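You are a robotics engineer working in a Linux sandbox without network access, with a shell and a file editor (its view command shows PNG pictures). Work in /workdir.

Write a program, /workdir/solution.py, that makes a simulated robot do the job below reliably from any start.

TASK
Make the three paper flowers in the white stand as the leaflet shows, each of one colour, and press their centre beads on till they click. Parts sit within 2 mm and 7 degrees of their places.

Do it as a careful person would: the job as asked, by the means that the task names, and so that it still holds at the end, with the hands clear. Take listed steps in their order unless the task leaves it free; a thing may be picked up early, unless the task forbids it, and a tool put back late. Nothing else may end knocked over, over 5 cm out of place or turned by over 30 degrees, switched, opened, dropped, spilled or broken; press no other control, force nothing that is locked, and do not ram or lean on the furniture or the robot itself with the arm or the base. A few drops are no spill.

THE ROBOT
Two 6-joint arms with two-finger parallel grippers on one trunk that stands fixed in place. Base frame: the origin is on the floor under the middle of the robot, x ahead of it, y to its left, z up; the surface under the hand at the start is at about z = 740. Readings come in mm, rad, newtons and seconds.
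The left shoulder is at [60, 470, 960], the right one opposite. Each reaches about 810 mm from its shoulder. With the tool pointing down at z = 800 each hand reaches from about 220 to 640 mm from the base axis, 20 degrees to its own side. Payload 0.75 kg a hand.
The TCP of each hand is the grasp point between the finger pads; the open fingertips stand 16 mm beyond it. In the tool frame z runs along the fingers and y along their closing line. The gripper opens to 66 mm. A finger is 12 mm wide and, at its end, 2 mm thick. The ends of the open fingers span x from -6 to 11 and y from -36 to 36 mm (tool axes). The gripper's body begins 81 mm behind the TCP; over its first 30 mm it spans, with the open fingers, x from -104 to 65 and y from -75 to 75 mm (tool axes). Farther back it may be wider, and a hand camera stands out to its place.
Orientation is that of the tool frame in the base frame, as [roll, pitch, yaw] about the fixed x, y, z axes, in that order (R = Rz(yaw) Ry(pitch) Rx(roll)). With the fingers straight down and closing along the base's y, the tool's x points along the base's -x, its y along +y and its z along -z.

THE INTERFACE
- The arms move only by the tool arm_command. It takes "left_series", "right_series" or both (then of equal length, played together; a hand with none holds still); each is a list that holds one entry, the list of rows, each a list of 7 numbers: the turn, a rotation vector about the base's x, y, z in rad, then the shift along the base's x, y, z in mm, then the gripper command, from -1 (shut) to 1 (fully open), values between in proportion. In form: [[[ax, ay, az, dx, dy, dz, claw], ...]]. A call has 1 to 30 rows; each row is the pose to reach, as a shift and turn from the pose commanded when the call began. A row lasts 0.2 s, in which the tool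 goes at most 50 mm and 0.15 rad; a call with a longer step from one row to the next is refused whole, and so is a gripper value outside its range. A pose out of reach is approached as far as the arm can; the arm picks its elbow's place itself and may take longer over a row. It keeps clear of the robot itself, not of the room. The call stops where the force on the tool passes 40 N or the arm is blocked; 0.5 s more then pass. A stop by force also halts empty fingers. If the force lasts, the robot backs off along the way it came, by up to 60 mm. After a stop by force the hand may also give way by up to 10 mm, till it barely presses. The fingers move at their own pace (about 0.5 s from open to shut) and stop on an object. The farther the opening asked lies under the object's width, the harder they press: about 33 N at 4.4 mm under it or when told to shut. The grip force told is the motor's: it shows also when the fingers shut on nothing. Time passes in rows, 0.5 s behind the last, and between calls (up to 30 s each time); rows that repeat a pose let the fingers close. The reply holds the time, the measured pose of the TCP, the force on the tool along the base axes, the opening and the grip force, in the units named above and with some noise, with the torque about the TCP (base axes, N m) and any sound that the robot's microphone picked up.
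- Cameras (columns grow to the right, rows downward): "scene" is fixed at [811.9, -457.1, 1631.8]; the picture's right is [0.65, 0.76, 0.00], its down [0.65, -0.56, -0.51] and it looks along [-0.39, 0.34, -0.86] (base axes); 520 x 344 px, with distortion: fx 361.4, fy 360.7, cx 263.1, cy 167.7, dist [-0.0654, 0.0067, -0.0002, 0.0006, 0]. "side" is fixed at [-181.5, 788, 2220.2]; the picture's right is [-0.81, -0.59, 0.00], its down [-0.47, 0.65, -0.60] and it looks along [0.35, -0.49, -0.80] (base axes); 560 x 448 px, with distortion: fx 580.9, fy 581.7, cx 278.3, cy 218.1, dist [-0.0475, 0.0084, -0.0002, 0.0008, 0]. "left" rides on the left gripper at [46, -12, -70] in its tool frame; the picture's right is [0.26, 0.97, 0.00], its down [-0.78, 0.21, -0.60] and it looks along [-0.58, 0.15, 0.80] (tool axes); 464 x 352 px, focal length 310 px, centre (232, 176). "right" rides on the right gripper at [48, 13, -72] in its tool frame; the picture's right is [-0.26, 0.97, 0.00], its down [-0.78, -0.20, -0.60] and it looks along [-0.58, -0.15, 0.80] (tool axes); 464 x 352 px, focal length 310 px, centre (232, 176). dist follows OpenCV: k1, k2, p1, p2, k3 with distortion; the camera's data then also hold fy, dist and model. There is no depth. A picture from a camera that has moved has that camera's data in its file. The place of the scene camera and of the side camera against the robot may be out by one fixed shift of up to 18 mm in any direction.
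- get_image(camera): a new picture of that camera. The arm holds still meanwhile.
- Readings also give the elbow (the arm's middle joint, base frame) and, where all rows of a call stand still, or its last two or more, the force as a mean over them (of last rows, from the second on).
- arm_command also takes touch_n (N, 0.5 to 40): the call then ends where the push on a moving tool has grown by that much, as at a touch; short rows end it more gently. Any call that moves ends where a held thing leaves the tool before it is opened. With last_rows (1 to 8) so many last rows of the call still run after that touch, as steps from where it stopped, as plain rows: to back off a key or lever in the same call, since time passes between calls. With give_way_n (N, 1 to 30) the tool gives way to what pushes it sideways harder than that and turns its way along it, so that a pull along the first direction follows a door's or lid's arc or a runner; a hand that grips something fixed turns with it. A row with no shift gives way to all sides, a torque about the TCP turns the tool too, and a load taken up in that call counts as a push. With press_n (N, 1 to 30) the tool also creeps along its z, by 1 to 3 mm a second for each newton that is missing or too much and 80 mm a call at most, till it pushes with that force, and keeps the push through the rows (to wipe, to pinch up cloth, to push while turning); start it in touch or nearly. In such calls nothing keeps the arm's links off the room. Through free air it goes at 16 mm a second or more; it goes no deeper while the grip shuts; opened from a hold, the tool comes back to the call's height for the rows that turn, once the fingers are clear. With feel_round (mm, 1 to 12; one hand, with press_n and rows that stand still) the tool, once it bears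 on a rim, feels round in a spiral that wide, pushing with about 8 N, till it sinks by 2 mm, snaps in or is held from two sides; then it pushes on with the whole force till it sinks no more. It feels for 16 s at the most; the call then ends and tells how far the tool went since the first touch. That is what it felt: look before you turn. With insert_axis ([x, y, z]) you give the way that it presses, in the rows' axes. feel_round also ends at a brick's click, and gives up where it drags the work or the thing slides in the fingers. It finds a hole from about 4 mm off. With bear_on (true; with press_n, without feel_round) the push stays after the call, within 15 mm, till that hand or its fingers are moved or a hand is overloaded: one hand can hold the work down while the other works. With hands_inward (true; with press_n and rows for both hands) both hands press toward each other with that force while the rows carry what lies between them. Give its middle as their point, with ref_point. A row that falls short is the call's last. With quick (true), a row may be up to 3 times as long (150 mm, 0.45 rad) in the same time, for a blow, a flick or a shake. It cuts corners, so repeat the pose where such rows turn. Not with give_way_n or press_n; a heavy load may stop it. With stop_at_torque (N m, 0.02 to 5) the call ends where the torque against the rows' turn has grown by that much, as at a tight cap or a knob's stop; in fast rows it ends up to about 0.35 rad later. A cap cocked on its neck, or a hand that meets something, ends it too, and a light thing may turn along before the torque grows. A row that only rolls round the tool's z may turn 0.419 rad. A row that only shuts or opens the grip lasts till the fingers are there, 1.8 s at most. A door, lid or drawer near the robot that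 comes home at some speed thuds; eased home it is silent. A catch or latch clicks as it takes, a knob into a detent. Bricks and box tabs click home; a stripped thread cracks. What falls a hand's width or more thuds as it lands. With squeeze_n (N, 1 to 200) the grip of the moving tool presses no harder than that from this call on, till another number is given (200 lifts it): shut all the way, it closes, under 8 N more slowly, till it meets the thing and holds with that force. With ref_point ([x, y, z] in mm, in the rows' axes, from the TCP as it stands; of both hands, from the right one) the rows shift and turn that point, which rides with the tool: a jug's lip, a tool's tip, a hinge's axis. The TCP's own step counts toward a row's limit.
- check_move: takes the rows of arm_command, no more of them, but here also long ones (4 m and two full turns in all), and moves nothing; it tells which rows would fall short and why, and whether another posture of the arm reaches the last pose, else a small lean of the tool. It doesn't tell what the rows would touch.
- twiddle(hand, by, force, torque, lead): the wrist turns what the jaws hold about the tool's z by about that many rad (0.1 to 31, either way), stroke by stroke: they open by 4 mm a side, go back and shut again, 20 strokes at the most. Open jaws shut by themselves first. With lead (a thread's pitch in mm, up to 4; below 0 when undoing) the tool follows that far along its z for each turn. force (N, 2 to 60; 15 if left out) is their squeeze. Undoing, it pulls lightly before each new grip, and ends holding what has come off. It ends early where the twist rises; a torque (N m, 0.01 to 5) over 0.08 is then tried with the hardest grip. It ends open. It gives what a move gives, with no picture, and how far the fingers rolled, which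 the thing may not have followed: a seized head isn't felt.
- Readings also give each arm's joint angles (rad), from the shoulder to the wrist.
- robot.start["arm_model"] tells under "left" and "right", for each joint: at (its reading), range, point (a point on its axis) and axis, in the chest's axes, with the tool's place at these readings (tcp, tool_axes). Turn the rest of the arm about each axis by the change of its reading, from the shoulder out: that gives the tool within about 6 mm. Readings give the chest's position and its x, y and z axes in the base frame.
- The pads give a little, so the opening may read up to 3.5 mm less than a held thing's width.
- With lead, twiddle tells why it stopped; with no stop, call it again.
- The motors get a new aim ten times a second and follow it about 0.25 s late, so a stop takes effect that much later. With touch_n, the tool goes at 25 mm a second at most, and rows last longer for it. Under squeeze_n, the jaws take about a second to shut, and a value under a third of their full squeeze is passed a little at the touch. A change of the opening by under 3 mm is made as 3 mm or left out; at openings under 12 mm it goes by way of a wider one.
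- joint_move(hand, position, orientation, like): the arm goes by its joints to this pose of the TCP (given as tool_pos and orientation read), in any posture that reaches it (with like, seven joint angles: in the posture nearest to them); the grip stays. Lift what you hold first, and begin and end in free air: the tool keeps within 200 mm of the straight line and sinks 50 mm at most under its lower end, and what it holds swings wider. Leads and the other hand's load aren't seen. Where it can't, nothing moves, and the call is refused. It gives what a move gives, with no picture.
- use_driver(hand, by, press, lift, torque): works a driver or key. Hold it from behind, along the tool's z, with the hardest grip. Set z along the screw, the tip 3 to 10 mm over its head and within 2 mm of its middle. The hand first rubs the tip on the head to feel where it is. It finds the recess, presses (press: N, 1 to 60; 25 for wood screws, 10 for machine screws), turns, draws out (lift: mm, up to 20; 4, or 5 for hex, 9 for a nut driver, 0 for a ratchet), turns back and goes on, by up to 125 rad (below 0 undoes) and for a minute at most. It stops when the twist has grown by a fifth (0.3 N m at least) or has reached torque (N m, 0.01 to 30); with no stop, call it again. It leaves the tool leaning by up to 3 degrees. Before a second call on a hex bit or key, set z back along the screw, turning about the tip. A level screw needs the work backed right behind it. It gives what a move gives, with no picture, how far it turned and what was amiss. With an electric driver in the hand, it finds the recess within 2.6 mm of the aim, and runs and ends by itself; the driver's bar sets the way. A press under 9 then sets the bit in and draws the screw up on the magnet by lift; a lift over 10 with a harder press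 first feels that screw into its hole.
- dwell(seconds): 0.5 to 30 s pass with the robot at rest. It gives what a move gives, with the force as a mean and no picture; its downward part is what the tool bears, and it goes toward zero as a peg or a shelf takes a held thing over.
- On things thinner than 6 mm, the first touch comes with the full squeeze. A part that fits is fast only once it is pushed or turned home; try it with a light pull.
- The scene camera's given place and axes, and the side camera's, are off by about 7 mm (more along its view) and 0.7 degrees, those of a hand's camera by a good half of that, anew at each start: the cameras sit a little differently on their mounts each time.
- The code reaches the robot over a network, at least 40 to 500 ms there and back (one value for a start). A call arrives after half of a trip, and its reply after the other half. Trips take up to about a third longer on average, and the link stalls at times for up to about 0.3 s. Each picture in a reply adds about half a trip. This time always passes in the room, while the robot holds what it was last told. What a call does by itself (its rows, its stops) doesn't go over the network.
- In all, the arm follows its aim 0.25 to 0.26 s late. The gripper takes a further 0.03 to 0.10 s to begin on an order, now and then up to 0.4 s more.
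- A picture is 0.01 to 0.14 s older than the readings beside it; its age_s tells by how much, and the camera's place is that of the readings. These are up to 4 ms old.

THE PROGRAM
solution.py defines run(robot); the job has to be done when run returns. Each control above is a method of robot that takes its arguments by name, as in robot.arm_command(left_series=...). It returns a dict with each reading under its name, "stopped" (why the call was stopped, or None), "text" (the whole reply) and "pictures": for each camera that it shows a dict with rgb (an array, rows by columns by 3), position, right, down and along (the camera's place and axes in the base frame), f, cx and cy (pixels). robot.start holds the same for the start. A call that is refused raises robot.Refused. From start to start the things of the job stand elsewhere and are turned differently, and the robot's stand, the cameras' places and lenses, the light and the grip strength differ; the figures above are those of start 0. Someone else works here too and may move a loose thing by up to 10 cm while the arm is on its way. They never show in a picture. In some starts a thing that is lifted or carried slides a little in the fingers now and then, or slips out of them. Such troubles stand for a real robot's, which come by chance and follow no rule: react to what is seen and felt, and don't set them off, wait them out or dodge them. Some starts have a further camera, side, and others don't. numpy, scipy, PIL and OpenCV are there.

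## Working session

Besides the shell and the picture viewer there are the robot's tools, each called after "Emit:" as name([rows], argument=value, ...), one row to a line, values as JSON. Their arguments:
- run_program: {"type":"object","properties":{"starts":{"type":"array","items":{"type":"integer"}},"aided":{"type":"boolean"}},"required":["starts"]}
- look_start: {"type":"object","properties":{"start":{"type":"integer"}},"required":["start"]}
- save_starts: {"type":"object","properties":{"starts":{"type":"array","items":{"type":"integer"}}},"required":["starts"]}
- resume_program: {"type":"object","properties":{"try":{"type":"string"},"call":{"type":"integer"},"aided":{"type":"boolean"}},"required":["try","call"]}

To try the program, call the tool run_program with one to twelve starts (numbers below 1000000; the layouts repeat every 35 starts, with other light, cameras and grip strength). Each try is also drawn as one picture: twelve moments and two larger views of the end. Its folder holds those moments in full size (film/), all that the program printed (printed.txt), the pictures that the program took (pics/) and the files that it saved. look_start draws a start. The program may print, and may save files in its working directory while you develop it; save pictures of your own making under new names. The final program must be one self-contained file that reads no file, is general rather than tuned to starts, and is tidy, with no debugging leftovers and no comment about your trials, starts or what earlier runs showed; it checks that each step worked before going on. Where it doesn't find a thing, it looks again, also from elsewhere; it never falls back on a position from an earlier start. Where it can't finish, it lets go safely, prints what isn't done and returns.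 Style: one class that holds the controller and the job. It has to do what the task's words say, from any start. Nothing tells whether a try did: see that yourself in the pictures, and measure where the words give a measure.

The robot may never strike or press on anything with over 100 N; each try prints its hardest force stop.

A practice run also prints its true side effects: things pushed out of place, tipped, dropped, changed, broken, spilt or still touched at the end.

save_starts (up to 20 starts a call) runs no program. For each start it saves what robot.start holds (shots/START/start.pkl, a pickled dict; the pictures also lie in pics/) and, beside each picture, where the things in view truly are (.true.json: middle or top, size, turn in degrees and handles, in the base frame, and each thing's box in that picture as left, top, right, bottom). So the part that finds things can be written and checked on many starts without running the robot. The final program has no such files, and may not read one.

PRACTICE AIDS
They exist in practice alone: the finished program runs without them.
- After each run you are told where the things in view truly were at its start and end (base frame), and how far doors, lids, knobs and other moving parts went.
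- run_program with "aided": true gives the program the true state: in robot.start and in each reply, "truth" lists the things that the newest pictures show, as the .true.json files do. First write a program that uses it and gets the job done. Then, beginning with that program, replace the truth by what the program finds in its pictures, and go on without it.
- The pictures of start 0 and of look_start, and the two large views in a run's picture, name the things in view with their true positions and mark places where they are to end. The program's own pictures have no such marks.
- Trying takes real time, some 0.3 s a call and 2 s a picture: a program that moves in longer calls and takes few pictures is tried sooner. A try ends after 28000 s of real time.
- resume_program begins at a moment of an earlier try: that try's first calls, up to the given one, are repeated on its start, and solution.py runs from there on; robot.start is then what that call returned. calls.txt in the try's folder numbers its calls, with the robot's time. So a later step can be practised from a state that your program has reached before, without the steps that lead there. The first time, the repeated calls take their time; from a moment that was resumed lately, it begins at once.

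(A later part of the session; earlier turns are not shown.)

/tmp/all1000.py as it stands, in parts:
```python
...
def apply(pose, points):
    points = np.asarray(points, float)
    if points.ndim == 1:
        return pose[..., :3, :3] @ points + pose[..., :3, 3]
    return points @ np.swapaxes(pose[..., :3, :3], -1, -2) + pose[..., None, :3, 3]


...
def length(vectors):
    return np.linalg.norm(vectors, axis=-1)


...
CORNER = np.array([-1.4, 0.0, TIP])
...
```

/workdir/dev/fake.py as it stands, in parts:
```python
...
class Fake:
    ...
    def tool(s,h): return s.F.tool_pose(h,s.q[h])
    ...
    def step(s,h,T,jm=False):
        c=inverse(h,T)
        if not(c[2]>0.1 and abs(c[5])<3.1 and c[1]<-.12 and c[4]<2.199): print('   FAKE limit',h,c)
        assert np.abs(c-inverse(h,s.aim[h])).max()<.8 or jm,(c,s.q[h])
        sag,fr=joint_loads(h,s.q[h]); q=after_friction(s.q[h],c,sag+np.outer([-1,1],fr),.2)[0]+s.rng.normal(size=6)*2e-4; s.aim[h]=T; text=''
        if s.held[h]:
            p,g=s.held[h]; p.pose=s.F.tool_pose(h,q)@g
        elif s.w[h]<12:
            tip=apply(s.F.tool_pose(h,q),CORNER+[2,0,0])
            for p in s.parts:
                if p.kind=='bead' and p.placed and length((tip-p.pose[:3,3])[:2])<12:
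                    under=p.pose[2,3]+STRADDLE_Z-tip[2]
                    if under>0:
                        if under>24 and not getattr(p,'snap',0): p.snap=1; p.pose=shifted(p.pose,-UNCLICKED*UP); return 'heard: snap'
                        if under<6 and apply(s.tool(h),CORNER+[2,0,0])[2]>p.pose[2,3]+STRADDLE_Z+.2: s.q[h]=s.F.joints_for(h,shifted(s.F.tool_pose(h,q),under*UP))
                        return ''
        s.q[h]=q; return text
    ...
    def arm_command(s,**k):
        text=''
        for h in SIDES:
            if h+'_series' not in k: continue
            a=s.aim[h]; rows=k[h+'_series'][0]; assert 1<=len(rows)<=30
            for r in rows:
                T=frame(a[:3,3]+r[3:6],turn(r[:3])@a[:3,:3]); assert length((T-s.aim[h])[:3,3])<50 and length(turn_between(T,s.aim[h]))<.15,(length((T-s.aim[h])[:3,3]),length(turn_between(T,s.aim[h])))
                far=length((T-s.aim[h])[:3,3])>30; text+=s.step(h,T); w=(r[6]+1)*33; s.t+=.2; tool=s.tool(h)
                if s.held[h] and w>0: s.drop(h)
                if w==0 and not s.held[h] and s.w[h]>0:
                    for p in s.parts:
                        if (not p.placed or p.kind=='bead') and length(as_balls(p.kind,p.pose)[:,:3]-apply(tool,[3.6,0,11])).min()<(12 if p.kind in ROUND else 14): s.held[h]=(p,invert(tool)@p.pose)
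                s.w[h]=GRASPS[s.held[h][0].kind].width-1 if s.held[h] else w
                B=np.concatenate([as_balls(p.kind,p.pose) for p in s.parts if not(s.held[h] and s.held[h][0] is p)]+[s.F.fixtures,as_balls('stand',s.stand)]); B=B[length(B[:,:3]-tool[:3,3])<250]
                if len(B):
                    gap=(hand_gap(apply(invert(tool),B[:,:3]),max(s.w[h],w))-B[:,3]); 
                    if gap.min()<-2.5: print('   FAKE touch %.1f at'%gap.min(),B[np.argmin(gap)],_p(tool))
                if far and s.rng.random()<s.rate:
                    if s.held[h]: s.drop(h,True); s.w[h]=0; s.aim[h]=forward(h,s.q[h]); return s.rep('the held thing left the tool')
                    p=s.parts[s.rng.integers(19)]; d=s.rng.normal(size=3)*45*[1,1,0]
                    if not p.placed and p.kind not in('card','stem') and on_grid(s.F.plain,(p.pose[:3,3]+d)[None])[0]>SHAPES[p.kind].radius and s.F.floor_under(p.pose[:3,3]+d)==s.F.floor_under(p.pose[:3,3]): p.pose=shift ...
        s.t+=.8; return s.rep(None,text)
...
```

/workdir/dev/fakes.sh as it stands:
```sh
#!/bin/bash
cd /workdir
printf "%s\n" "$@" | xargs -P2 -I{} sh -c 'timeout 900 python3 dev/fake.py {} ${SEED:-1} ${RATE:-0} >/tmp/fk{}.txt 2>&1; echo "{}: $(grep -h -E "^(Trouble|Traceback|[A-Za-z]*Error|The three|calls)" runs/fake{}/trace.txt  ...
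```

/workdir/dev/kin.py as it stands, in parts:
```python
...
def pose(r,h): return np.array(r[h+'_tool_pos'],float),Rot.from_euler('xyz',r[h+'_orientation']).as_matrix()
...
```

```bash
cd /workdir && cat src/g_stock.py
```

```text
    # ------------------------------------------------------------ knowing the table

    def survey(self):
        """Looks at the whole table with both hands, learns the arms' errors and finds the things."""
        for side, arm in self.arms.items():
            if not arm.parked:
                self.park(side)
        offset, sighted = self.new_offset(), True
        for side, arm in self.arms.items():
            shots = self.look_round(side, offset)
            white = white_of([shot.image * arm.white for shot in shots])
            for shot in shots:
                shot.image *= arm.white / white
            arm.white = white
            self.overview += shots
            sighted &= self.find_fingers(side, [shot for shot in self.overview if shot.side == side])
        if not (sighted and self.calibrate()):
            raise RuntimeError("the pictures don't yet tell where the cameras are")
        self.find_furniture()
        self.stand.pose = find_bare_stand([without(shot, easel_body(self.easel)) for shot in self.overview])
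        if self.stand.pose is None:
            raise RuntimeError("the stand isn't seen")
        self.stand.sure = True
        if self.stand.pose[1, 0] < 0:
            self.stand.pose = self.stand.pose @ frame(axes=rotation(2, np.pi))
        self.spot_parts(self.parts, self.overview)

    def find_furniture(self):
        """Finds the two boards, the leaflet, the sheet of brown cardboard, and where the table is bare."""
        boards = [find_board(self.overview, GRID[..., 1] * MIRROR[side] > 100, np.radians(np.arange(-15, 16, 1.5))) for side in SIDES]
        if any(board is None for board in boards):
            raise RuntimeError("a board isn't seen")
        self.boards, self.easel = boards, find_easel(self.overview)
        self.cardboard = grow(blur(votes(self.overview, "wood", TABLE_Z), 8) > 0.45, 5)
        self.plain = plainness(self.overview, self.cardboard)
        self.furnish()

    def furnish(self):
        """Notes the leaflet, and what is fixed on the boards, as obstacles."""
        self.blocks = [apply(self.boards[1], block) for block in BLOCKS]
        self.fixtures = np.concatenate([moved_balls(pose, body) for pose, body in zip([*self.boards, self.easel], FITTINGS)])

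    def track_board(self, spot):
        """Looks for the board that was under a spot; returns how it has moved, with all that lies on it, or None."""
        for k, (side, before) in enumerate(zip(SIDES, self.boards)):
            if lies_over(before, BOARD_HALF, spot):
                board = find_board(self.look_round(side, self.new_offset()), length(GRID - before[:2, 3]) < 140,
                                   heading(before[:, 0]) + np.radians(np.arange(-45, 46, 3)))
                print('board', _p(before), board is not None and _p(board))  # DEBUG
                if board is None or length(apply(board, FITTINGS[0][:, :3]) - apply(before, FITTINGS[0][:, :3])).max() < 6:
                    return None
                for part in self.resting_parts():
                    if not part.placed and lies_over(before, BOARD_HALF, part.pose[:3, 3]):
                        part.pose = board @ invert(before) @ part.pose
                self.boards[k] = board
                self.furnish()
                return board @ invert(before)
        return None

    def floor_under(self, points, margin=2.0):
        """The height of the stand's top, a board or else the table under points."""
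        on_board = np.any([lies_over(board, BOARD_HALF, points, margin) for board in self.boards], 0)
        return np.where(lies_over(self.stand.pose, STAND_HALF, points, margin), STAND_Z, np.where(on_board, BOARD_Z, TABLE_Z))

    def settled(self, kind, pose):
        """A loose part's fitted pose, set flat or on its side on the floor if it is nearly so.

        The height of its rim tells whether a cup or collar is upside down.
        """
        shape, middle = SHAPES[kind], apply(pose, SHAPES[kind].centre)
        if middle[2] > STAND_Z + 40 and kind != "stem":
            return pose
        if kind in ("collar", *CUPS) and abs(pose[2, 2]) > 0.985:
            rim = apply(pose, (shape.height - 0.5) * UP)
            low = rim[2] - self.floor_under(rim) < 0.45 * shape.height or pose[2, 2] < 0
            axes = rotation(2, heading(pose[:, 0])) @ rotation(0, np.pi * low)
            middle = rim + axes @ (shape.centre - (shape.height - 0.5) * UP)
        elif pose[2, 2] > (0.75 if kind in ROUND else 0.985):
            axes = rotation(2, heading(pose[:, 0]))
        elif kind in ROUND and abs(pose[2, 2]) < 0.75 - 0.6 * (kind == "stem"):
            axes = side_axes(kind, heading(pose[:, 2]))
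        else:
            return pose
        rest = resting(shape, middle, axes, self.floor_under(middle))
        return rest if abs(apply(rest, shape.centre)[2] - middle[2]) < 4.5 else frame(middle - axes @ shape.centre, axes)

    def lookalikes(self, part):
        return [other for other in self.resting_parts(but=part) if other.colour == part.colour]

    def alone(self, shot, part):
        """The picture without the known things that could be taken for a part."""
        return without(shot, *(outline_of(other) for other in self.lookalikes(part)))

    def clear_for(self, shot, part, floor):
        """The picture without what could hide a loose part on a floor, or be taken for it."""
        bodies = [outline_of(other) for other in self.resting_parts(but=part) if not (other.kind == "card" and other.placed)
                  and (other.colour == part.colour or part.kind in ("card", "stem")
                       or (other.placed and outline_of(other)[:, 2].max() > floor + 30))]
        if floor < STAND_Z - 20:
            bodies += [apply(self.stand.pose, SHAPES["stand"].points), *self.blocks]
        elif part.colour == "green":
            shot = without_moss(shot, apply(self.stand.pose, SHAPES["stand"].points))
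        return without(shot, easel_body(self.easel), *bodies)

    def floors(self):
        """The heights at which a loose part may lie, each with the cells of the grid where it may."""
        over_stand = self.floor_under(np.dstack([GRID, GRID[..., :1]])) == STAND_Z
        tips = [self.pin_top(flower) for flower in self.flowers if self.laid("collar", flower)]
        return [(BOARD_Z - 3, ~over_stand), (STAND_Z, over_stand), *((tip[2] - 15, length(GRID - tip[:2]) < 40) for tip in tips)]

    def spot_parts(self, parts, shots, doubt=0.0):
        """Gives a place to those of some parts that the pictures show, with an outline that fits fairly or leaves some doubt."""
        for kinds in (["card"], ["stem"], ["collar"], CUPS, ["bead"]):
            for colour in TINTS:
                missing = [part for part in parts if part.kind in kinds and part.colour == colour]
                for miss, kind, pose in self.sightings(missing, shots, doubt) if missing else ():
                    part = next((part for part in missing if part.kind == kind and part.pose is None), None)
                    if part:
                        part.pose, part.miss, part.sure = pose, miss, kind != "bead"

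    def sightings(self, parts, shots, doubt):
        """Where the pictures show some parts of one colour, as (miss, kind, pose), the best first."""
        kinds, colour, found = [part.kind for part in parts], parts[0].colour, []
        views = [self.alone(without(shot, easel_body(self.easel)), parts[0]) for shot in shots]
        if kinds == ["card"]:
            for floor in (CARD_Z, BOARD_Z, TABLE_Z, STAND_Z):
                face = find_card(views, floor + 3)
                if face is not None:
                    pose, miss = fit(SHAPES["card"], [colour], shifted(face, -3 * UP), best_views(views, SHAPES["card"], face, 5),
                                     (3, 1e-3, 1e-4, 0.03), (3, 1.5))
                    found.append((miss + 0.02 * (floor != CARD_Z), "card", pose))
            return sorted(found, key=lambda sighting: sighting[0])
        if "stem" in kinds:
            found = [(0.0, "stem", frame([*place, min(self.floor_under(np.r_[place, 0]), BOARD_Z)]))
                     for place in find_standing_stems(views, self.blocks)][:len(kinds)]
            shots = [without(shot, *(apply(pose, rings((9, 0), (9, STEM))) for _, _, pose in found)) for shot in shots]
        for floor, allowed in self.floors():
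            left = list((Counter(kinds) - Counter(kind for miss, kind, _ in found if miss < 0.1 or len(kinds) > 1)).elements())
            if left:
                loose = find_loose([self.clear_for(shot, parts[0], floor) for shot in shots], colour, left, floor, allowed,
                                   FAIR_MISS[kinds[0]] + 0.05 + doubt * (floor <= STAND_Z))
                found += [(miss, kind, self.settled(kind, pose)) for miss, kind, pose in loose]
        return sorted(found, key=lambda sighting: sighting[0])

    def patches(self, part, shots):
        """The likeliest spots at which the pictures show a part's colour and no known thing is."""
        found = []
        for floor, allowed in self.floors():
            likely = patchiness([self.clear_for(shot, part, floor) for shot in shots], part.colour, floor) * allowed
            likely[self.cardboard] *= 0.25
            found += [(on_grid(likely, place[None])[0], np.r_[place, floor + 10]) for place in peaks(likely, 0.1, 50, 2)]
        print('patches', [(round(float(a), 2), b.round().tolist()) for a, b in found])  # DEBUG
        return [spot for _, spot in sorted(found, key=lambda patch: -patch[0])[:2]]

    def viewpoints(self, side, points, distance, tilts, obstacles):
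        """Tool poses from which the camera looks at some points, and their costs. Tilts (degrees) map to costs."""
        arm, axes = self.arms[side], all_round(*tilts)[0]
        eye = arm.model.mount[:3, 3]
        poses = frame(points.mean(0) - axes @ (eye + distance * unit(FINGERTIPS + [4, 0, 0] - eye)), axes)
        costs = self.pose_costs(side, poses, OPEN, obstacles, 10, least=12) + np.repeat(list(tilts.values()), 24)
        costs += 0.1 * length(self.joints_for(side, poses) - arm.joints)
        costs -= 3 * sample(self.free_view(side, OPEN), self.seen_from(side, poses, points)).mean(-1)
        return poses[np.isfinite(costs)], costs[np.isfinite(costs)]

    def views_of(self, points, distance, count=2):
        """Pictures of some points from different directions, taken one by one, by an empty hand if it gets there.

        Where neither hand gets so close, they are taken from farther off.
        """
        points = np.atleast_2d(points)
        target = points.mean(0)
        sides = sorted(SIDES, key=lambda side: length(target - SHOULDER[side]) + 120 * self.arms[side].parked
                       + 900 * bool(self.arms[side].held))
        ways = np.zeros((0, 3))
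        for farther, side in product((1.0, 1.45, 2.1), sides):
            arm = self.arms[side]
            if len(ways) >= count:
                return
            poses, costs = self.viewpoints(side, points, farther * distance, DOWNWARD, self.obstacles())
            for pose in poses[np.argsort(costs)]:
                way = unit(apply(pose, arm.model.mount[:3, 3]) - target)
                if len(ways) < count and (length(ways - way) > 0.35).all():
                    if not arm.held:
                        self.set_opening(side, OPEN)
                    self.travel(side, pose)
                    ways = np.r_[ways, [way]]
                    yield self.past_load(self.look(side))

    def close_views(self, point):
        """Pictures of a point from above; the first is from where an empty hand stands, if that is just over it."""
        for side, arm in self.arms.items():
            if not arm.held and length(apply(self.tool_pose(side), FINGERTIPS) - point - 30 * UP) < 45:
                yield self.look(side)
        yield from self.views_of(point, 130)

    def searches(self, spot):
        """Ever wider rounds of pictures: of a spot, if one is given, and then of the whole table."""
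        if spot is not None:
            yield list(self.views_of(spot, 280, 3))
        offset = self.new_offset()
        for side in SIDES if spot is None or spot[1] > 0 else SIDES[::-1]:
            if not self.arms[side].held:
                yield self.look_round(side, offset)

    def examine(self, part, spot, doubt):
        """Looks closely for a part at a spot; returns whether it was found. If it lies awkwardly, it is pushed free."""
        shots = []
        for shot in self.views_of(spot, 270 if SHAPES[part.kind].size > 60 else 140, 3):
            shots.append(shot)
            if len(shots) == 2:
                self.spot_parts([part], shots)
                if (part.pose is not None and part.miss < 0.08) or not (part.pose is not None or self.patches(part, shots)):
                    break
                part.pose = None
        else:
            self.spot_parts([part], shots, doubt)
        part.sure = part.pose is not None and (part.miss < FAIR_MISS[part.kind] + 0.05 or not doubt)
        if part.pose is not None and not part.sure:
            self.shove(part)
        return part.pose is not None

    def locate(self, part):
        """Finds a loose part: from close by where it was last, else from farther off, else on the whole table."""
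        centre = SHAPES[part.kind].centre
        last = part.last if part.pose is None else apply(part.pose, centre)
        before, part.pose, part.sure, part.last = part.pose, None, False, last
        if before is not None:
            there = self.examine(part, last, 0.0) and length(apply(part.pose, centre) - last) < 15
            move = None if there else self.track_board(last)
            if move is not None:
                part.pose, part.sure = move @ before, False
            if part.pose is not None:
                return
        for shots in self.searches(last):
            self.spot_parts([part], shots)
            spots = [] if part.pose is None else [apply(part.pose, centre)]
            part.pose, part.sure = None, False
            spots += [spot for spot in self.patches(part, shots) if all(length(spot - other) > 40 for other in spots)]
            if any(self.examine(part, spot, 0.35 * (part.kind in ("collar", *CUPS) and not on_grid(self.cardboard, spot[None])[0]))
                   for spot in spots):
                return
        part.last = None
        raise RuntimeError(f"a {part.colour} {NAMES[part.kind]} isn't seen")

    def move_stand(self, pose):
        """Notes the stand's pose, turned like the one known before, for it and for all that it holds."""
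        pose = pose @ frame(axes=rotation(2, np.pi * (pose[:3, 0] @ self.stand.pose[:3, 0] < 0)))
        for part in self.parts:
            if part.placed:
                part.pose = pose @ invert(self.stand.pose) @ part.pose
        self.stand.pose, self.stand.sure = pose, True

    def locate_stand(self):
        """Finds the stand again, near where it was; returns whether it has moved."""
        middle = self.stand.pose[:3, 3]
        shots = [without(shot, easel_body(self.easel)) for x in (-PITCH, PITCH)
                 for shot in self.views_of(apply(self.stand.pose, [x, 0, 0]), 330)]
        near = length(GRID - middle[:2]) < 130
        pose = find_dressed_stand(shots, near) if self.parts[0].placed else find_bare_stand(shots, near)
        if pose is None:
            raise RuntimeError("the stand isn't seen")
        before = apply(self.stand.pose, SHAPES["stand"].points)
        self.move_stand(pose)
        for shot in shots:
            rim = find_rim(without(shot, *(as_balls(part.kind, part.pose)[:, :3] for part in self.resting_parts()
                                           if part.kind != "card")), self.stand.pose)
            if rim is not None:
                self.move_stand(frame(on_level(shot, project(shot, rim[:3, 3]), STAND_Z), rim[:3, :3]))
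                break
        for flower in self.flowers:
            flower.lean = np.zeros(3)
        print('stand', _p(self.stand.pose), rim is not None)  # DEBUG
        return length(apply(self.stand.pose, SHAPES["stand"].points) - before).max() > 4
```

```bash
cd /workdir && grep -v -E "^   pic|lowered|FAKE touch|^travel" runs/fake0/trace.txt | grep -n -A70 "bead purple" | head -90 | cut -c1-200; grep "FAKE touch" runs/fake2/trace.txt | awk '{print $5,$6,$7,$8,$9}' | sort | uniq -c | sort -rn | head
```

```text
520:== call 692 t 986 bead purple
521-loose brown [ 588. -150.] 745.0 bead 0.0 [588.7, -149.4, 740.0] tilt 0.1 az -34 yaw -0.0
522:== call 697 t 1000 bead purple
523-plan bead right cost 1.1 take 0.3 grasp 0 direct
524-check bead [588.7, -149.4, 740.0] tilt 0.0 az 0 yaw -0.0 -> [588.7, -149.4, 740.0] tilt 0.0 az 0 yaw -0.0 0.0
525-shut bead right 14 miss [ 0.2 -0.4 -0.3] [586.3, -158.4, 762.4] tilt 30.0 az 75 yaw 75.0
526-load bead moved [-0.2 -0.1  0. ] turn [-0. -0.  0.] miss 0.004 shown 0.80 14
527:== call 706 t 1014 bead purple
528-load bead moved [0. 0. 0.] turn [0. 0. 0.] miss 0.015 shown 0.80 14
529-pin score 1.0
530-sight [0.1 0.2 0. ]
531-depth 6.0
532-load bead moved [-0. -0.  0.] turn [-0. -0.  0.] miss 0.050 shown 0.80 14
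533-   FAKE on bead [-0.1, -0.1, 119.5] tilt 0.7 az 117 yaw -75.4
534:== call 722 t 1038 bead purple
535:bead purple [-0.  -0.1  0. ] miss 0.08 False
536-bloom purple [-0.  -0.1  0. ] spin -0.0 miss 0.02
537-straddle right [456.1, -108.4, 902.2] tilt 0.0 az 0 yaw 105.0 [0. 0. 0.] miss 0.08 7.000000000000001
538-touch [-0.4 -0.7  0. ] 7.000000000000001
539-press 0 False [0. 0. 0.] 7.000000000000001 [0, 0, 0]
540-press 3 False [0. 0. 0.] 7.000000000000001 [0, 0, 0]
541-press 6 False [0. 0. 0.] 7.000000000000001 [0, 0, 0]
542-press 9 False [0. 0. 0.] 7.000000000000001 [0, 0, 0]
543-press 12 False [0. 0. 0.] 7.000000000000001 [0, 0, 0]
544-press 15 False [ -1.6  -8.9 -13.2] 7.000000000000001 [0, 0, 0]
545-eased [ -1.6  -8.8 -13.2]
546:== call 737 t 1057 bead purple
547:bead purple [ 0. -0.  0.] miss 0.07 False
548-bloom purple [-0.  -0.1  0. ] spin -0.1 miss 0.03
549-straddle right [456.1, -108.4, 902.2] tilt 0.0 az 0 yaw 105.0 [-0.  0.  0.] miss 0.07 7.000000000000001
550-touch [-0.2 -1.1  0. ] 7.000000000000001
551-press 0 False [0. 0. 0.] 7.000000000000001 [0, 0, 0]
552-press 3 False [0. 0. 0.] 7.000000000000001 [0, 0, 0]
553-press 6 False [0. 0. 0.] 7.000000000000001 [0, 0, 0]
554-press 9 False [0. 0. 0.] 7.000000000000001 [0, 0, 0]
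555-press 12 False [0. 0. 0.] 7.000000000000001 [0, 0, 0]
556-press 15 False [ -2.2  -9.2 -16.6] 7.000000000000001 [0, 0, 0]
557-eased [ -2.6  -8.7 -16.6]
558:== call 752 t 1075 bead purple
559:bead purple [-0. -0.  0.] miss 0.06 False
560-bloom purple [ 0.  -0.1  0.1] spin 0.0 miss 0.04
561-straddle right [456.1, -108.4, 902.2] tilt 0.0 az 0 yaw 105.0 [0. 0. 0.] miss 0.07 7.000000000000001
562-touch [-0.4 -0.7  0. ] 7.000000000000001
563-press 0 False [0. 0. 0.] 7.000000000000001 [0, 0, 0]
564-press 3 False [0. 0. 0.] 7.000000000000001 [0, 0, 0]
565-press 6 False [0. 0. 0.] 7.000000000000001 [0, 0, 0]
566-press 9 False [0. 0. 0.] 7.000000000000001 [0, 0, 0]
567-press 12 False [0. 0. 0.] 7.000000000000001 [0, 0, 0]
568-press 15 False [ -2.   -9.3 -15.9] 7.000000000000001 [0, 0, 0]
569-eased [ -2.3  -8.9 -15.8]
570:== call 767 t 1094 bead purple
571:bead purple [ 0. -0.  0.] miss 0.06 False
572-bloom purple [-0.  -0.1  0. ] spin 0.0 miss 0.04
573-straddle right [456.1, -108.4, 902.2] tilt 0.0 az 0 yaw 105.0 [-0. -0.  0.] miss 0.07 7.000000000000001
574-touch [-0.4 -0.7  0. ] 7.000000000000001
575-press 0 False [0. 0. 0.] 7.000000000000001 [0, 0, 0]
576-press 3 False [0. 0. 0.] 7.000000000000001 [0, 0, 0]
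577-press 6 False [0. 0. 0.] 7.000000000000001 [0, 0, 0]
578-press 9 False [0. 0. 0.] 7.000000000000001 [0, 0, 0]
579-press 12 False [0. 0. 0.] 7.000000000000001 [0, 0, 0]
580-press 15 False [ -1.7  -9.7 -15.6] 7.000000000000001 [0, 0, 0]
581-eased [ -2.8  -8.4 -15.7]
582:== call 782 t 1112 bead purple
583:bead purple [-0. -0.  0.] miss 0.07 False
584-bloom purple [ 0.  -0.1 -0. ] spin -0.1 miss 0.03
585-straddle right [456.1, -108.4, 902.2] tilt 0.0 az 0 yaw 105.0 [ 0. -0.  0.] miss 0.08 7.000000000000001
586-touch [-0.1 -1.   0. ] 7.000000000000001
587-press 0 False [0. 0. 0.] 7.000000000000001 [0, 0, 0]
588-press 3 False [0. 0. 0.] 7.000000000000001 [0, 0, 0]
589-press 6 False [0. 0. 0.] 7.000000000000001 [0, 0, 0]
590-press 9 False [0. 0. 0.] 7.000000000000001 [0, 0, 0]
591-press 12 False [0. 0. 0.] 7.000000000000001 [0, 0, 0]
592-press 15 False [ -1.7  -9.1 -15.9] 7.000000000000001 [0, 0, 0]
593-eased [ -2.8  -8.2 -16.3]
594:== call 797 t 1131 bead purple
595:bead purple [ 0. -0.  0.] miss 0.07 False
596-bloom purple [ 0.  -0.1  0. ] spin -0.1 miss 0.04
597-straddle right [456.1, -108.4, 902.2] tilt 0.0 az 0 yaw 105.0 [-0.  0.  0.] miss 0.07 7.000000000000001
598-touch [-0.1 -0.9  0. ] 7.000000000000001
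599-press 0 False [0. 0. 0.] 7.000000000000001 [0, 0, 0]
600-press 3 False [0. 0. 0.] 7.000000000000001 [0, 0, 0]
601-press 6 False [0. 0. 0.] 7.000000000000001 [0, 0, 0]
602-press 9 False [0. 0. 0.] 7.000000000000001 [0, 0, 0]
603-press 12 False [0. 0. 0.] 7.000000000000001 [0, 0, 0]
604-press 15 False [ -1.9  -9.4 -15.8] 7.000000000000001 [0, 0, 0]
605-eased [ -2.8  -8.1 -15.6]
606:== call 812 t 1149 bead purple
607:bead purple [ 0. -0.  0.] miss 0.06 False
608-bloom purple [ 0.  -0.1 -0. ] spin -0.0 miss 0.03
609-straddle right [456.1, -108.3, 902.2] tilt 0.0 az 0 yaw 105.0 [ 0. -0.  0.] miss 0.07 7.000000000000001
    210 [450.64 -85.95 877.6 8. ]
     15 [381.5 -75. 895.6 8. ]
      9 [463.68 -82.47 871.8 2. ]
      5 [464.12 -85.25 871.8 2. ]
      1 [394.55 -71.54 889.8 2. ]
```

```bash
cd /workdir && python3 - <<'E'
s=open('dev/fake.py').read()
s=s.replace("length((tip-p.pose[:3,3])[:2])<12:","length((apply(s.tool(h),CORNER+[2,0,0])-p.pose[:3,3])[:2])<7:")
s=s.replace("for p in s.parts if not(s.held[h] and s.held[h][0] is p)]","for p in s.parts if not(s.held[h] and s.held[h][0] is p) and not(p.kind=='bead' and p.placed and not s.held[h])]")
open('dev/fake.py','w').write(s)
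E
time dev/fakes.sh 0 2 13 8; for i in 0 2 13 8; do grep -B3 "FAKE touch" runs/fake$i/trace.txt | cut -c1-170| head -12; done
```

```text
2: The three flowers are made. calls 592 t 916  0 touches
0: The three flowers are made. calls 607 t 920  0 touches
8: The three flowers are made. calls 657 t 1069  0 touches
13: the bead isn't in its place. 14 a brown bead isn't seen. Traceback (most recent call last): TimeoutError: dev limit calls 1314 t 2239  0 touches
real	4m2.944s
user	6m18.366s
sys	0m6.705s
```

```bash
cd /workdir && grep -v -E "^   pic|lowered|^travel" runs/fake13/trace.txt | grep -B32 -A14 -m1 "isn't in its place" | cut -c1-200; grep -n "shove\|Trouble" runs/fake13/trace.txt | head -8
```

```text
press 0 False [0. 0. 0.] 7.000000000000001 [0, 0, 0]
press 3 False [0. 0. 0.] 7.000000000000001 [0, 0, 0]
press 6 False [0. 0. 0.] 7.000000000000001 [0, 0, 0]
press 9 False [0. 0. 0.] 7.000000000000001 [0, 0, 0]
press 12 False [0. 0. 0.] 7.000000000000001 [0, 0, 0]
press 15 False [0. 0. 0.] 7.000000000000001 [0, 0, 0]
  [565] heard: snap
press 18 True [0. 0. 0.] 7.000000000000001 [0, 0, 0]
eased [-0.1  0.6 -1.3]
== call 568 t 915 bead purple
bead purple [ 0. -0.  0.] miss 0.07 True
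bloom purple [-0.  0.  0.] spin -0.4 miss 0.03
== call 569 t 915 bead yellow
loose brown [ 412. -194.] 745.0 bead 0.006 [413.3, -198.3, 743.3] tilt 27.8 az 99 yaw 0.6
== call 573 t 922 bead yellow
plan bead right cost 1.2 take 0.3 grasp 0 direct
check bead [412.6, -194.1, 740.0] tilt 0.0 az 0 yaw 0.6 -> [412.5, -194.3, 740.0] tilt 0.0 az 0 yaw 1.3 0.001
shut bead right 14 miss [-0.  -0.4 -0.3] [404.3, -189.8, 762.4] tilt 30.0 az -29 yaw -28.7
load bead moved [ 0.8 -3.3  3.8] turn [-24.1  -4.7   0.4] miss 0.008 shown 0.65 14
== call 580 t 931 bead yellow
load bead moved [ 0.  0. -0.] turn [-0.  0.  0.] miss 0.029 shown 0.44 14
pin score 1.0
sight [0.  0.2 0. ]
depth 3.0
load bead moved [-0. -0.  0.] turn [-0. -0.  0.] miss 0.040 shown 0.65 14
   FAKE fell bead [479.9, -63.6, 794.5] tilt 90.0 az -96 yaw -95.9 side
== call 596 t 952 bead yellow
bead yellow [-0.3  0.3 -0. ] miss 1.00 False
bead yellow [-1.   1.5 -0. ] miss 1.00 False
bead yellow [ 1.6  0.6 -0. ] miss 1.00 False
rim [ 8.6 25.3] 12.0
stand [479.5, -72.5, 787.0] tilt 0.0 az 0 yaw 90.0 True
Trouble: the bead isn't in its place.
== call 609 t 969 small yellow
pin score 0.99
lean yellow [-0.1 -0.4  0. ]
petals small yellow spin -0.3 plain 0.70 True
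== call 611 t 972 bead yellow
loose brown [446. -78.] 877.0 bead 0.856 [445.6, -73.4, 864.8] tilt 22.7 az -71 yaw 1.6
patches [(0.16, [446.0, -78.0, 887.0])]
patches []
loose brown [444. -90.] 877.0 None 9.0 None
patches [(0.18, [444.0, -90.0, 887.0])]
loose brown [452. -84.] 877.0 None 9.0 None
patches [(0.15, [452.0, -84.0, 887.0])]
loose brown [452. -84.] 877.0 bead 0.944 [444.7, -75.1, 869.2] tilt 83.3 az -54 yaw -52.5
patches []
748:Trouble: the bead isn't in its place.
775:Trouble: a brown bead isn't seen.
783:Trouble: a brown bead isn't seen.
787:Trouble: a brown bead isn't seen.
796:Trouble: a brown bead isn't seen.
804:Trouble: a brown bead isn't seen.
816:Trouble: a brown bead isn't seen.
824:Trouble: a brown bead isn't seen.
```

```bash
cd /workdir && cat dev/s8.py; cat dev/s5.py | head -30; grep -n "^def \|^[A-Z_]* *=" src/a_geometry.py src/b_shapes.py src/c1_vision.py src/c2_find.py | cut -c1-150 | sed 's/src\///' 
```

```text
exec(open('/workdir/dev/off.py').read())
def mark_before(run,call): return max(k for k in pickle.load(open(f'/workdir/runs/{run}/marks.pkl','rb')) if k!='end' and k<=call)
def spot(run,ids,kind,colour):
    S=shots_of(run); shots=[S[i] for i in ids]; F=modern(stateF(run,mark_before(run,shots[0].call)))
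    part=next(p for p in F.parts if p.kind==kind and p.colour==colour and not p.placed); part.pose=None
    t=time.time(); F.spot_parts([part],shots); print(run,ids,None if part.pose is None else _p(part.pose),part.pose is not None and part.pose[2,2].round(2),'%.1fs'%(time.time()-t))
    ims=[]
    for s in shots:
        im=bgr(s); im[~F.alone(s,part).clear]//=2
        if part.pose is not None: outline(im,s,SHAPES[kind],part.pose)
        ims.append(im)
    return F,part,ims
if __name__=='__main__':
    F,p,a=spot('029_start16',[99,100],'collar','green')
    if p.pose is not None: print(F.take_costs(p,p.pose).min(),F.take_costs(p,p.pose,1.).min())
    G,q,b=spot('029_start8',[98,99],'collar','green'); t=time.time(); pl=G.plan(q,G.flowers[2]); print(time.time()-t,_p(q.pose@pl.grasp))
    for rest,on in zip(pl.detours.rests,pl.detours.onward):
        T,c=G.give_costs(pl.side,q,pl.grasp[None],*release_at(q,rest),.4,8)
        if c.min()<np.inf: print(_p(T[0,np.argmin(c)]),c.min().round(1),on.round(1))
    mont(a+b,'view/a.png',4,.8)
"""plans the whole job without moving: layouts..."""
exec(open('/workdir/dev/off.py').read())
import io,contextlib
def run_plan(F,log):
    for step in F.steps:
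        kind,flower=step.kind,step.flower
        if kind=='stem' and F.stem_in(flower): F.stem_in(flower).placed=flower; continue
        parts=[p for p in F.parts if p.kind==kind and not p.placed and (kind not in CUPS or p.colour==flower.colour) and p.pose is not None]
        if not parts: log.append('%s UNSEEN'%kind); continue
        part=F.choose(parts,flower); note=''
        for k in range(5):
            b=io.StringIO()
            try:
                with contextlib.redirect_stdout(b): plan=F.plan(part,flower)
            except RuntimeError: note+=' FAIL %s'%part.pose[:3,3].round(); break
            w=b.getvalue().split(); c=float(w[4])
            if k or c>4: note+=' %s%s/%s g%s%s'%(plan.side[0],w[4],w[6],w[8],'*'*int(plan.slack))
            if not plan.detours: break
            best=(np.inf,None)
            for rest,on in zip(plan.detours.rests,plan.detours.onward):
                cc=F.give_costs(plan.side,part,plan.grasp[None],*release_at(part,rest),.4,8)[1].min()+on
                if cc<best[0]: best=(cc,rest)
            if best[1] is None: note+=' NOREST'; break
            part.pose=best[1]
        if note: log.append('%s %s:%s'%(kind,flower and flower.colour[:2],note))
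        part.pose=F.seat(kind,flower); part.placed=flower or F.stand
if __name__=='__main__':
  for st in map(int,sys.argv[1:]):
    t=time.time(); F=loadS(st); log=[]; run_plan(F,log); print(st,'%.0fs'%(time.time()-t),' | '.join(log),flush=True)
a_geometry.py:18:SIDES = ("left", "right")
a_geometry.py:19:OTHER = {"left": "right", "right": "left"}
a_geometry.py:20:MIRROR = {"left": 1.0, "right": -1.0}
a_geometry.py:21:SHOULDER = {side: np.array([60.0, 470.0 * MIRROR[side], 960.0]) for side in SIDES}
a_geometry.py:22:LINKS = np.array([305.85, 300.0, 199.75])
a_geometry.py:23:ELBOW_KINK = np.arctan2(59.55, 300)
a_geometry.py:24:TOOL_AXES = np.array([[0.0, 0.0, 1.0], [0.0, 1.0, 0.0], [-1.0, 0.0, 0.0]])
a_geometry.py:25:UP = np.array([0.0, 0.0, 1.0])
a_geometry.py:26:OPEN = 66.0
a_geometry.py:27:TABLE_Z = 740.0
a_geometry.py:28:BOARD_Z = 748.0
a_geometry.py:30:JOINT_LOW = np.array([-2.0, -2.4, 0.36, -2.0, 0.28, -2.98])
a_geometry.py:31:JOINT_HIGH = np.array([2.0, -0.175, 2.6, 2.0, 2.12, 2.98])
a_geometry.py:33:JOINT_SLACK = np.array([0.12, 0.015, 0.12, 0.12, 0.06, 0.06])
a_geometry.py:35:BODY_EDGE = np.array([173.0, 0.0, 834.0])
a_geometry.py:37:STIFFNESS = np.array([43.0, 265.0, 227.0, 10.0, 37.0, 10.0])
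a_geometry.py:40:def rotation(axis, angle):
a_geometry.py:52:def turn(vector):
a_geometry.py:56:def turn_between(start, end):
a_geometry.py:61:def frame(position=(0.0, 0.0, 0.0), axes=np.eye(3)):
a_geometry.py:68:def invert(pose):
a_geometry.py:73:def apply(pose, points):
a_geometry.py:80:def shifted(pose, shift):
a_geometry.py:84:def length(vectors):
a_geometry.py:88:def unit(vectors):
a_geometry.py:92:def wrap(angle, period=2 * np.pi):
a_geometry.py:96:def in_rows(start, poses):
a_geometry.py:107:def heading(vector):
a_geometry.py:111:def leaning(azimuth, tilt):
a_geometry.py:116:def all_round(*tilts):
a_geometry.py:122:def looks_down(poses):
a_geometry.py:127:def forward(side, joints, links=LINKS):
a_geometry.py:137:def inverse(side, pose, links=LINKS):
a_geometry.py:150:def joint_readings(side, q):
a_geometry.py:157:def jacobian(side, joints):
a_geometry.py:164:def give_under(side, joints, point, force):
a_geometry.py:171:def read_joints(reply, side):
a_geometry.py:179:def strain(joints, slack=0.0):
a_geometry.py:186:def within_reach(side, pose, reach=585.0):
a_geometry.py:193:def joint_loads(side, joints):
a_geometry.py:201:def after_friction(joints, commands, band, seconds):
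b_shapes.py:5:TINTS = {"purple": (66, 0.17), "pink": (24, 0.16), "yellow": (-78, 0.31), "green": (-125, 0.25),
b_shapes.py:7:COLOURS = ("pink", "yellow", "purple")
b_shapes.py:8:SIXTH = np.pi / 3
b_shapes.py:9:STAND_Z = 787.0
b_shapes.py:10:CARD_Z = 756.0
b_shapes.py:11:BOARD_HALF = (140.0, 125.0)
b_shapes.py:12:STAND_HALF = (105.0, 34.0)
b_shapes.py:13:PITCH = 70.0
b_shapes.py:14:RECESS = 3.0
b_shapes.py:15:STEM = 126.0
b_shapes.py:16:SHOULDER_Z = 100.0
b_shapes.py:19:def ring(radius, height, x=0.0, count=24):
b_shapes.py:24:def rings(*profile):
b_shapes.py:28:def box_corners(xs, ys, zs):
b_shapes.py:32:def balls(points, radius):
b_shapes.py:36:def make_shape(solids, sheets=(), holes=(), **facts):
b_shapes.py:48:def petal_shape(radii, half_angles, heights, hub):
b_shapes.py:62:def cup_shape(radius, height, foot, curve, slit, corner, bluntness, bulge):
b_shapes.py:70:def collar_shape():
b_shapes.py:77:def bead_shape(radius=7.5, waist=11.0, height=18.5):
b_shapes.py:83:def stem_shape():
b_shapes.py:90:def card_shape():
b_shapes.py:96:def stand_shape():
b_shapes.py:103:SHAPES = {
b_shapes.py:113:CUPS = ("large", "middle", "small")
b_shapes.py:115:BLOCKS = [box_corners((x - 12, x + 12), (-97.5, -73.5), (BOARD_Z, BOARD_Z + 22)) for x in (-44, 26, 96)]
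b_shapes.py:117:FITTINGS = (balls(box_corners((-88, 0, 88), (-82, 0, 82), [BOARD_Z + 2.5]), 3),
b_shapes.py:125:def moved_balls(pose, body):
b_shapes.py:129:def as_balls(kind, pose):
b_shapes.py:133:def lies_over(pose, half, points, margin=0.0):
b_shapes.py:138:def outline_of(part):
b_shapes.py:144:def finger_shape(opening, roots=True):
b_shapes.py:153:TIP = 18.5
b_shapes.py:155:HAND_BOXES = ((-32, 32, 75, -115, -78), (20, 68, 36, -115, -60), (-106, -20, 26, -142, -88), (-45, 45, 50, -245, -111))
b_shapes.py:158:def hand_gap(points, opening):
b_shapes.py:170:def hand_corners(opening):
b_shapes.py:175:def body_gap(side, poses, opening):
b_shapes.py:185:def arm_balls(side, joints):
b_shapes.py:193:def finger_ends(opening):
b_shapes.py:199:def pinch_point(tilt, depth):
b_shapes.py:208:def pinches(places, spins, tilts, depths, lie=np.eye(4)):
b_shapes.py:218:def petal_pinches(height, spins, depths):
b_shapes.py:226:def grasp_table(width, gape, squeeze, turns, upright, fallen=()):
b_shapes.py:234:UPTURNED = frame(axes=rotation(0, np.pi))
b_shapes.py:235:ON_SIDE = frame(axes=rotation(1, np.pi / 2))
b_shapes.py:236:SIDE_TILTS = {-50: 0.3, -42: 0.1, -33: 0, -22: 0, 0: 0, 20: 0, 32: 0, 42: 0.1, 50: 0.4}
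b_shapes.py:237:FLIP_TILTS = {50: 0, 43: 0.3, 36: 0.8, -46: 1}
b_shapes.py:238:GRASPS = {
b_shapes.py:258:PLAY = {"collar": 12, "large": 10, "middle": 5, "small": 5, "bead": 4.5}
b_shapes.py:260:TWISTS = {kind: grasp_table(GRASPS[kind].width, GRASPS[kind].width + PLAY[kind], GRASPS[kind].squeeze, 6,
b_shapes.py:266:STACK = {"stem": (0.0, 0.0, 0.0), "collar": (100.0, SIXTH / 2, 3.0), "large": (107.8, 0.0, 4.0),
b_shapes.py:269:FLOWERS = (("pink", PITCH, 39.0), ("purple", -PITCH, 39.0), ("yellow", 0.0, 21.0))
b_shapes.py:270:ROUND = ("stem", "bead")
b_shapes.py:271:NAMES = {"card": "card", "stem": "stem", "collar": "collar", "bead": "bead", **{kind: kind + " cup" for kind in CUPS}}
b_shapes.py:273:ENTRY = 14.0
b_shapes.py:274:DROP = 1.5
b_shapes.py:276:SHOVE = 45.0
b_shapes.py:278:RELAY = 5.0
b_shapes.py:279:SQUEEZE_IN = 4.0
b_shapes.py:280:TRIES_PER_GRASP = 3
b_shapes.py:282:PATIENCE = 16
b_shapes.py:284:ASKEW = 0.07
b_shapes.py:285:ASLANT = 3.0
b_shapes.py:287:UNCLICKED = 1.3
b_shapes.py:289:STRADDLE = 7.0
b_shapes.py:290:STRADDLE_Z = 17.6
b_shapes.py:292:NUDGE = 2.0
b_shapes.py:294:FAIR_MISS = {"card": 0.15, "stem": 0.3, "bead": 0.25, "collar": 0.18, **dict.fromkeys(CUPS, 0.15)}
b_shapes.py:297:def has_fallen(kind, pose):
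b_shapes.py:302:def span(kind, pose, slack):
b_shapes.py:308:def side_axes(kind, direction):
b_shapes.py:313:def release_at(part, rest):
c1_vision.py:4:def blur(image, sigma):
c1_vision.py:8:def grow(mask, pixels):
c1_vision.py:14:def white_of(pictures):
c1_vision.py:21:def colour_mask(shot, colour):
c1_vision.py:34:def blobs(mask, least):
c1_vision.py:41:def project(shot, points):
c1_vision.py:46:def rays(shot, pixels):
c1_vision.py:51:def on_level(shot, pixels, height):
c1_vision.py:57:def scale_at(shot, point):
c1_vision.py:62:def window(shot, points, margin):
c1_vision.py:69:def crop(image, box):
c1_vision.py:73:def render(shot, shape, pose, box, sigma=1.0):
c1_vision.py:91:def unmix(image, model, clear):
c1_vision.py:107:def fit(shape, colours, pose, shots, trust=(30.0, 30.0, 0.6, 1.0), stages=(3.0, 1.5, 0, 0)):
c1_vision.py:164:def refit(kind, colour, pose, shots, reach=3.0):
c1_vision.py:175:def petal_guesses(shot, colour):
c1_vision.py:193:def sample(image, pixels, outside=0):
c1_vision.py:202:def shown(shot, shape, pose):
c1_vision.py:207:def without(shot, *bodies):
c1_vision.py:217:def without_moss(shot, card):
c2_find.py:6:CELL = 2.0
c2_find.py:7:GRID = np.stack(np.meshgrid(np.arange(200, 841, CELL), np.arange(-560, 561, CELL), indexing="ij"), -1)
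c2_find.py:10:def from_above(shots, picture_of, height):
c2_find.py:22:def mean_view(shots, picture_of, height):
c2_find.py:28:def votes(shots, colour, height):
c2_find.py:32:def edge_view(shots, height):
c2_find.py:43:def best_match(maps, pattern, reach, angles, allowed=True):
c2_find.py:60:def outline_pattern(half_u, half_v):
c2_find.py:70:def card_pattern(u, v, _):
c2_find.py:76:def find_board(shots, allowed, angles):
c2_find.py:82:def find_easel(shots):
c2_find.py:92:def easel_body(easel):
c2_find.py:97:def find_card(shots, height, allowed=True, least=0.45):
c2_find.py:103:def dots(shot, size):
c2_find.py:110:def find_bare_stand(shots, allowed=True):
c2_find.py:125:def find_dressed_stand(shots, allowed):
c2_find.py:134:def peaks(values, least, apart, most):
c2_find.py:143:def best_views(shots, shape, pose, count=3, least=0.5):
c2_find.py:149:def resting(shape, place, axes, floor):
c2_find.py:155:def lowest(shape, pose):
c2_find.py:159:def lying_guesses(kind):
c2_find.py:171:def crossing(shots, colour, place, floor):
c2_find.py:179:def mirrored(shape, pose, shot):
c2_find.py:188:def fit_loose(kinds, colour, place, floor, shots):
c2_find.py:222:def patchiness(shots, colour, floor):
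c2_find.py:228:def find_loose(shots, colour, kinds, floor, allowed, fair):
c2_find.py:249:def plainness(shots, taken):
c2_find.py:259:def on_grid(values, points):
c2_find.py:264:def find_standing_stems(shots, blocks):
c2_find.py:272:def logs_at(shot, points):
c2_find.py:280:def in_clear(shot, points):
c2_find.py:284:def woodenness(logs):
c2_find.py:291:def greenness(logs):
c2_find.py:298:def search(score, guess, reach, step, axes=np.eye(3)):
c2_find.py:308:def find_hole(shot, guess, reach):
c2_find.py:319:def find_card_hole(shot, guess, reach, least=0.5):
c2_find.py:339:def find_pin(shot, guess, reach):
c2_find.py:361:def find_pin_under(shot, pose, hub, guess):
c2_find.py:383:def find_spin(shot, kind, guess):
c2_find.py:404:def has_colour(shot, kind, colour, pose):
c2_find.py:412:def find_petals(shot, kind, colour, seat):
c2_find.py:427:def find_bloom(shot, colour, seat):
c2_find.py:435:def fit_edges(shot, outline, strength, moved, doubts, reaches, start=0.0):
c2_find.py:465:def find_rim(shot, guess):
c2_find.py:483:STEM_OUTLINE = np.concatenate([box_corners(*band) for band in (
c2_find.py:489:def find_held_stem(shot, guess):
c2_find.py:529:def find_swing(shot, guess, way):
c2_find.py:548:def stalk_view(shot, pose, *clutter):
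```

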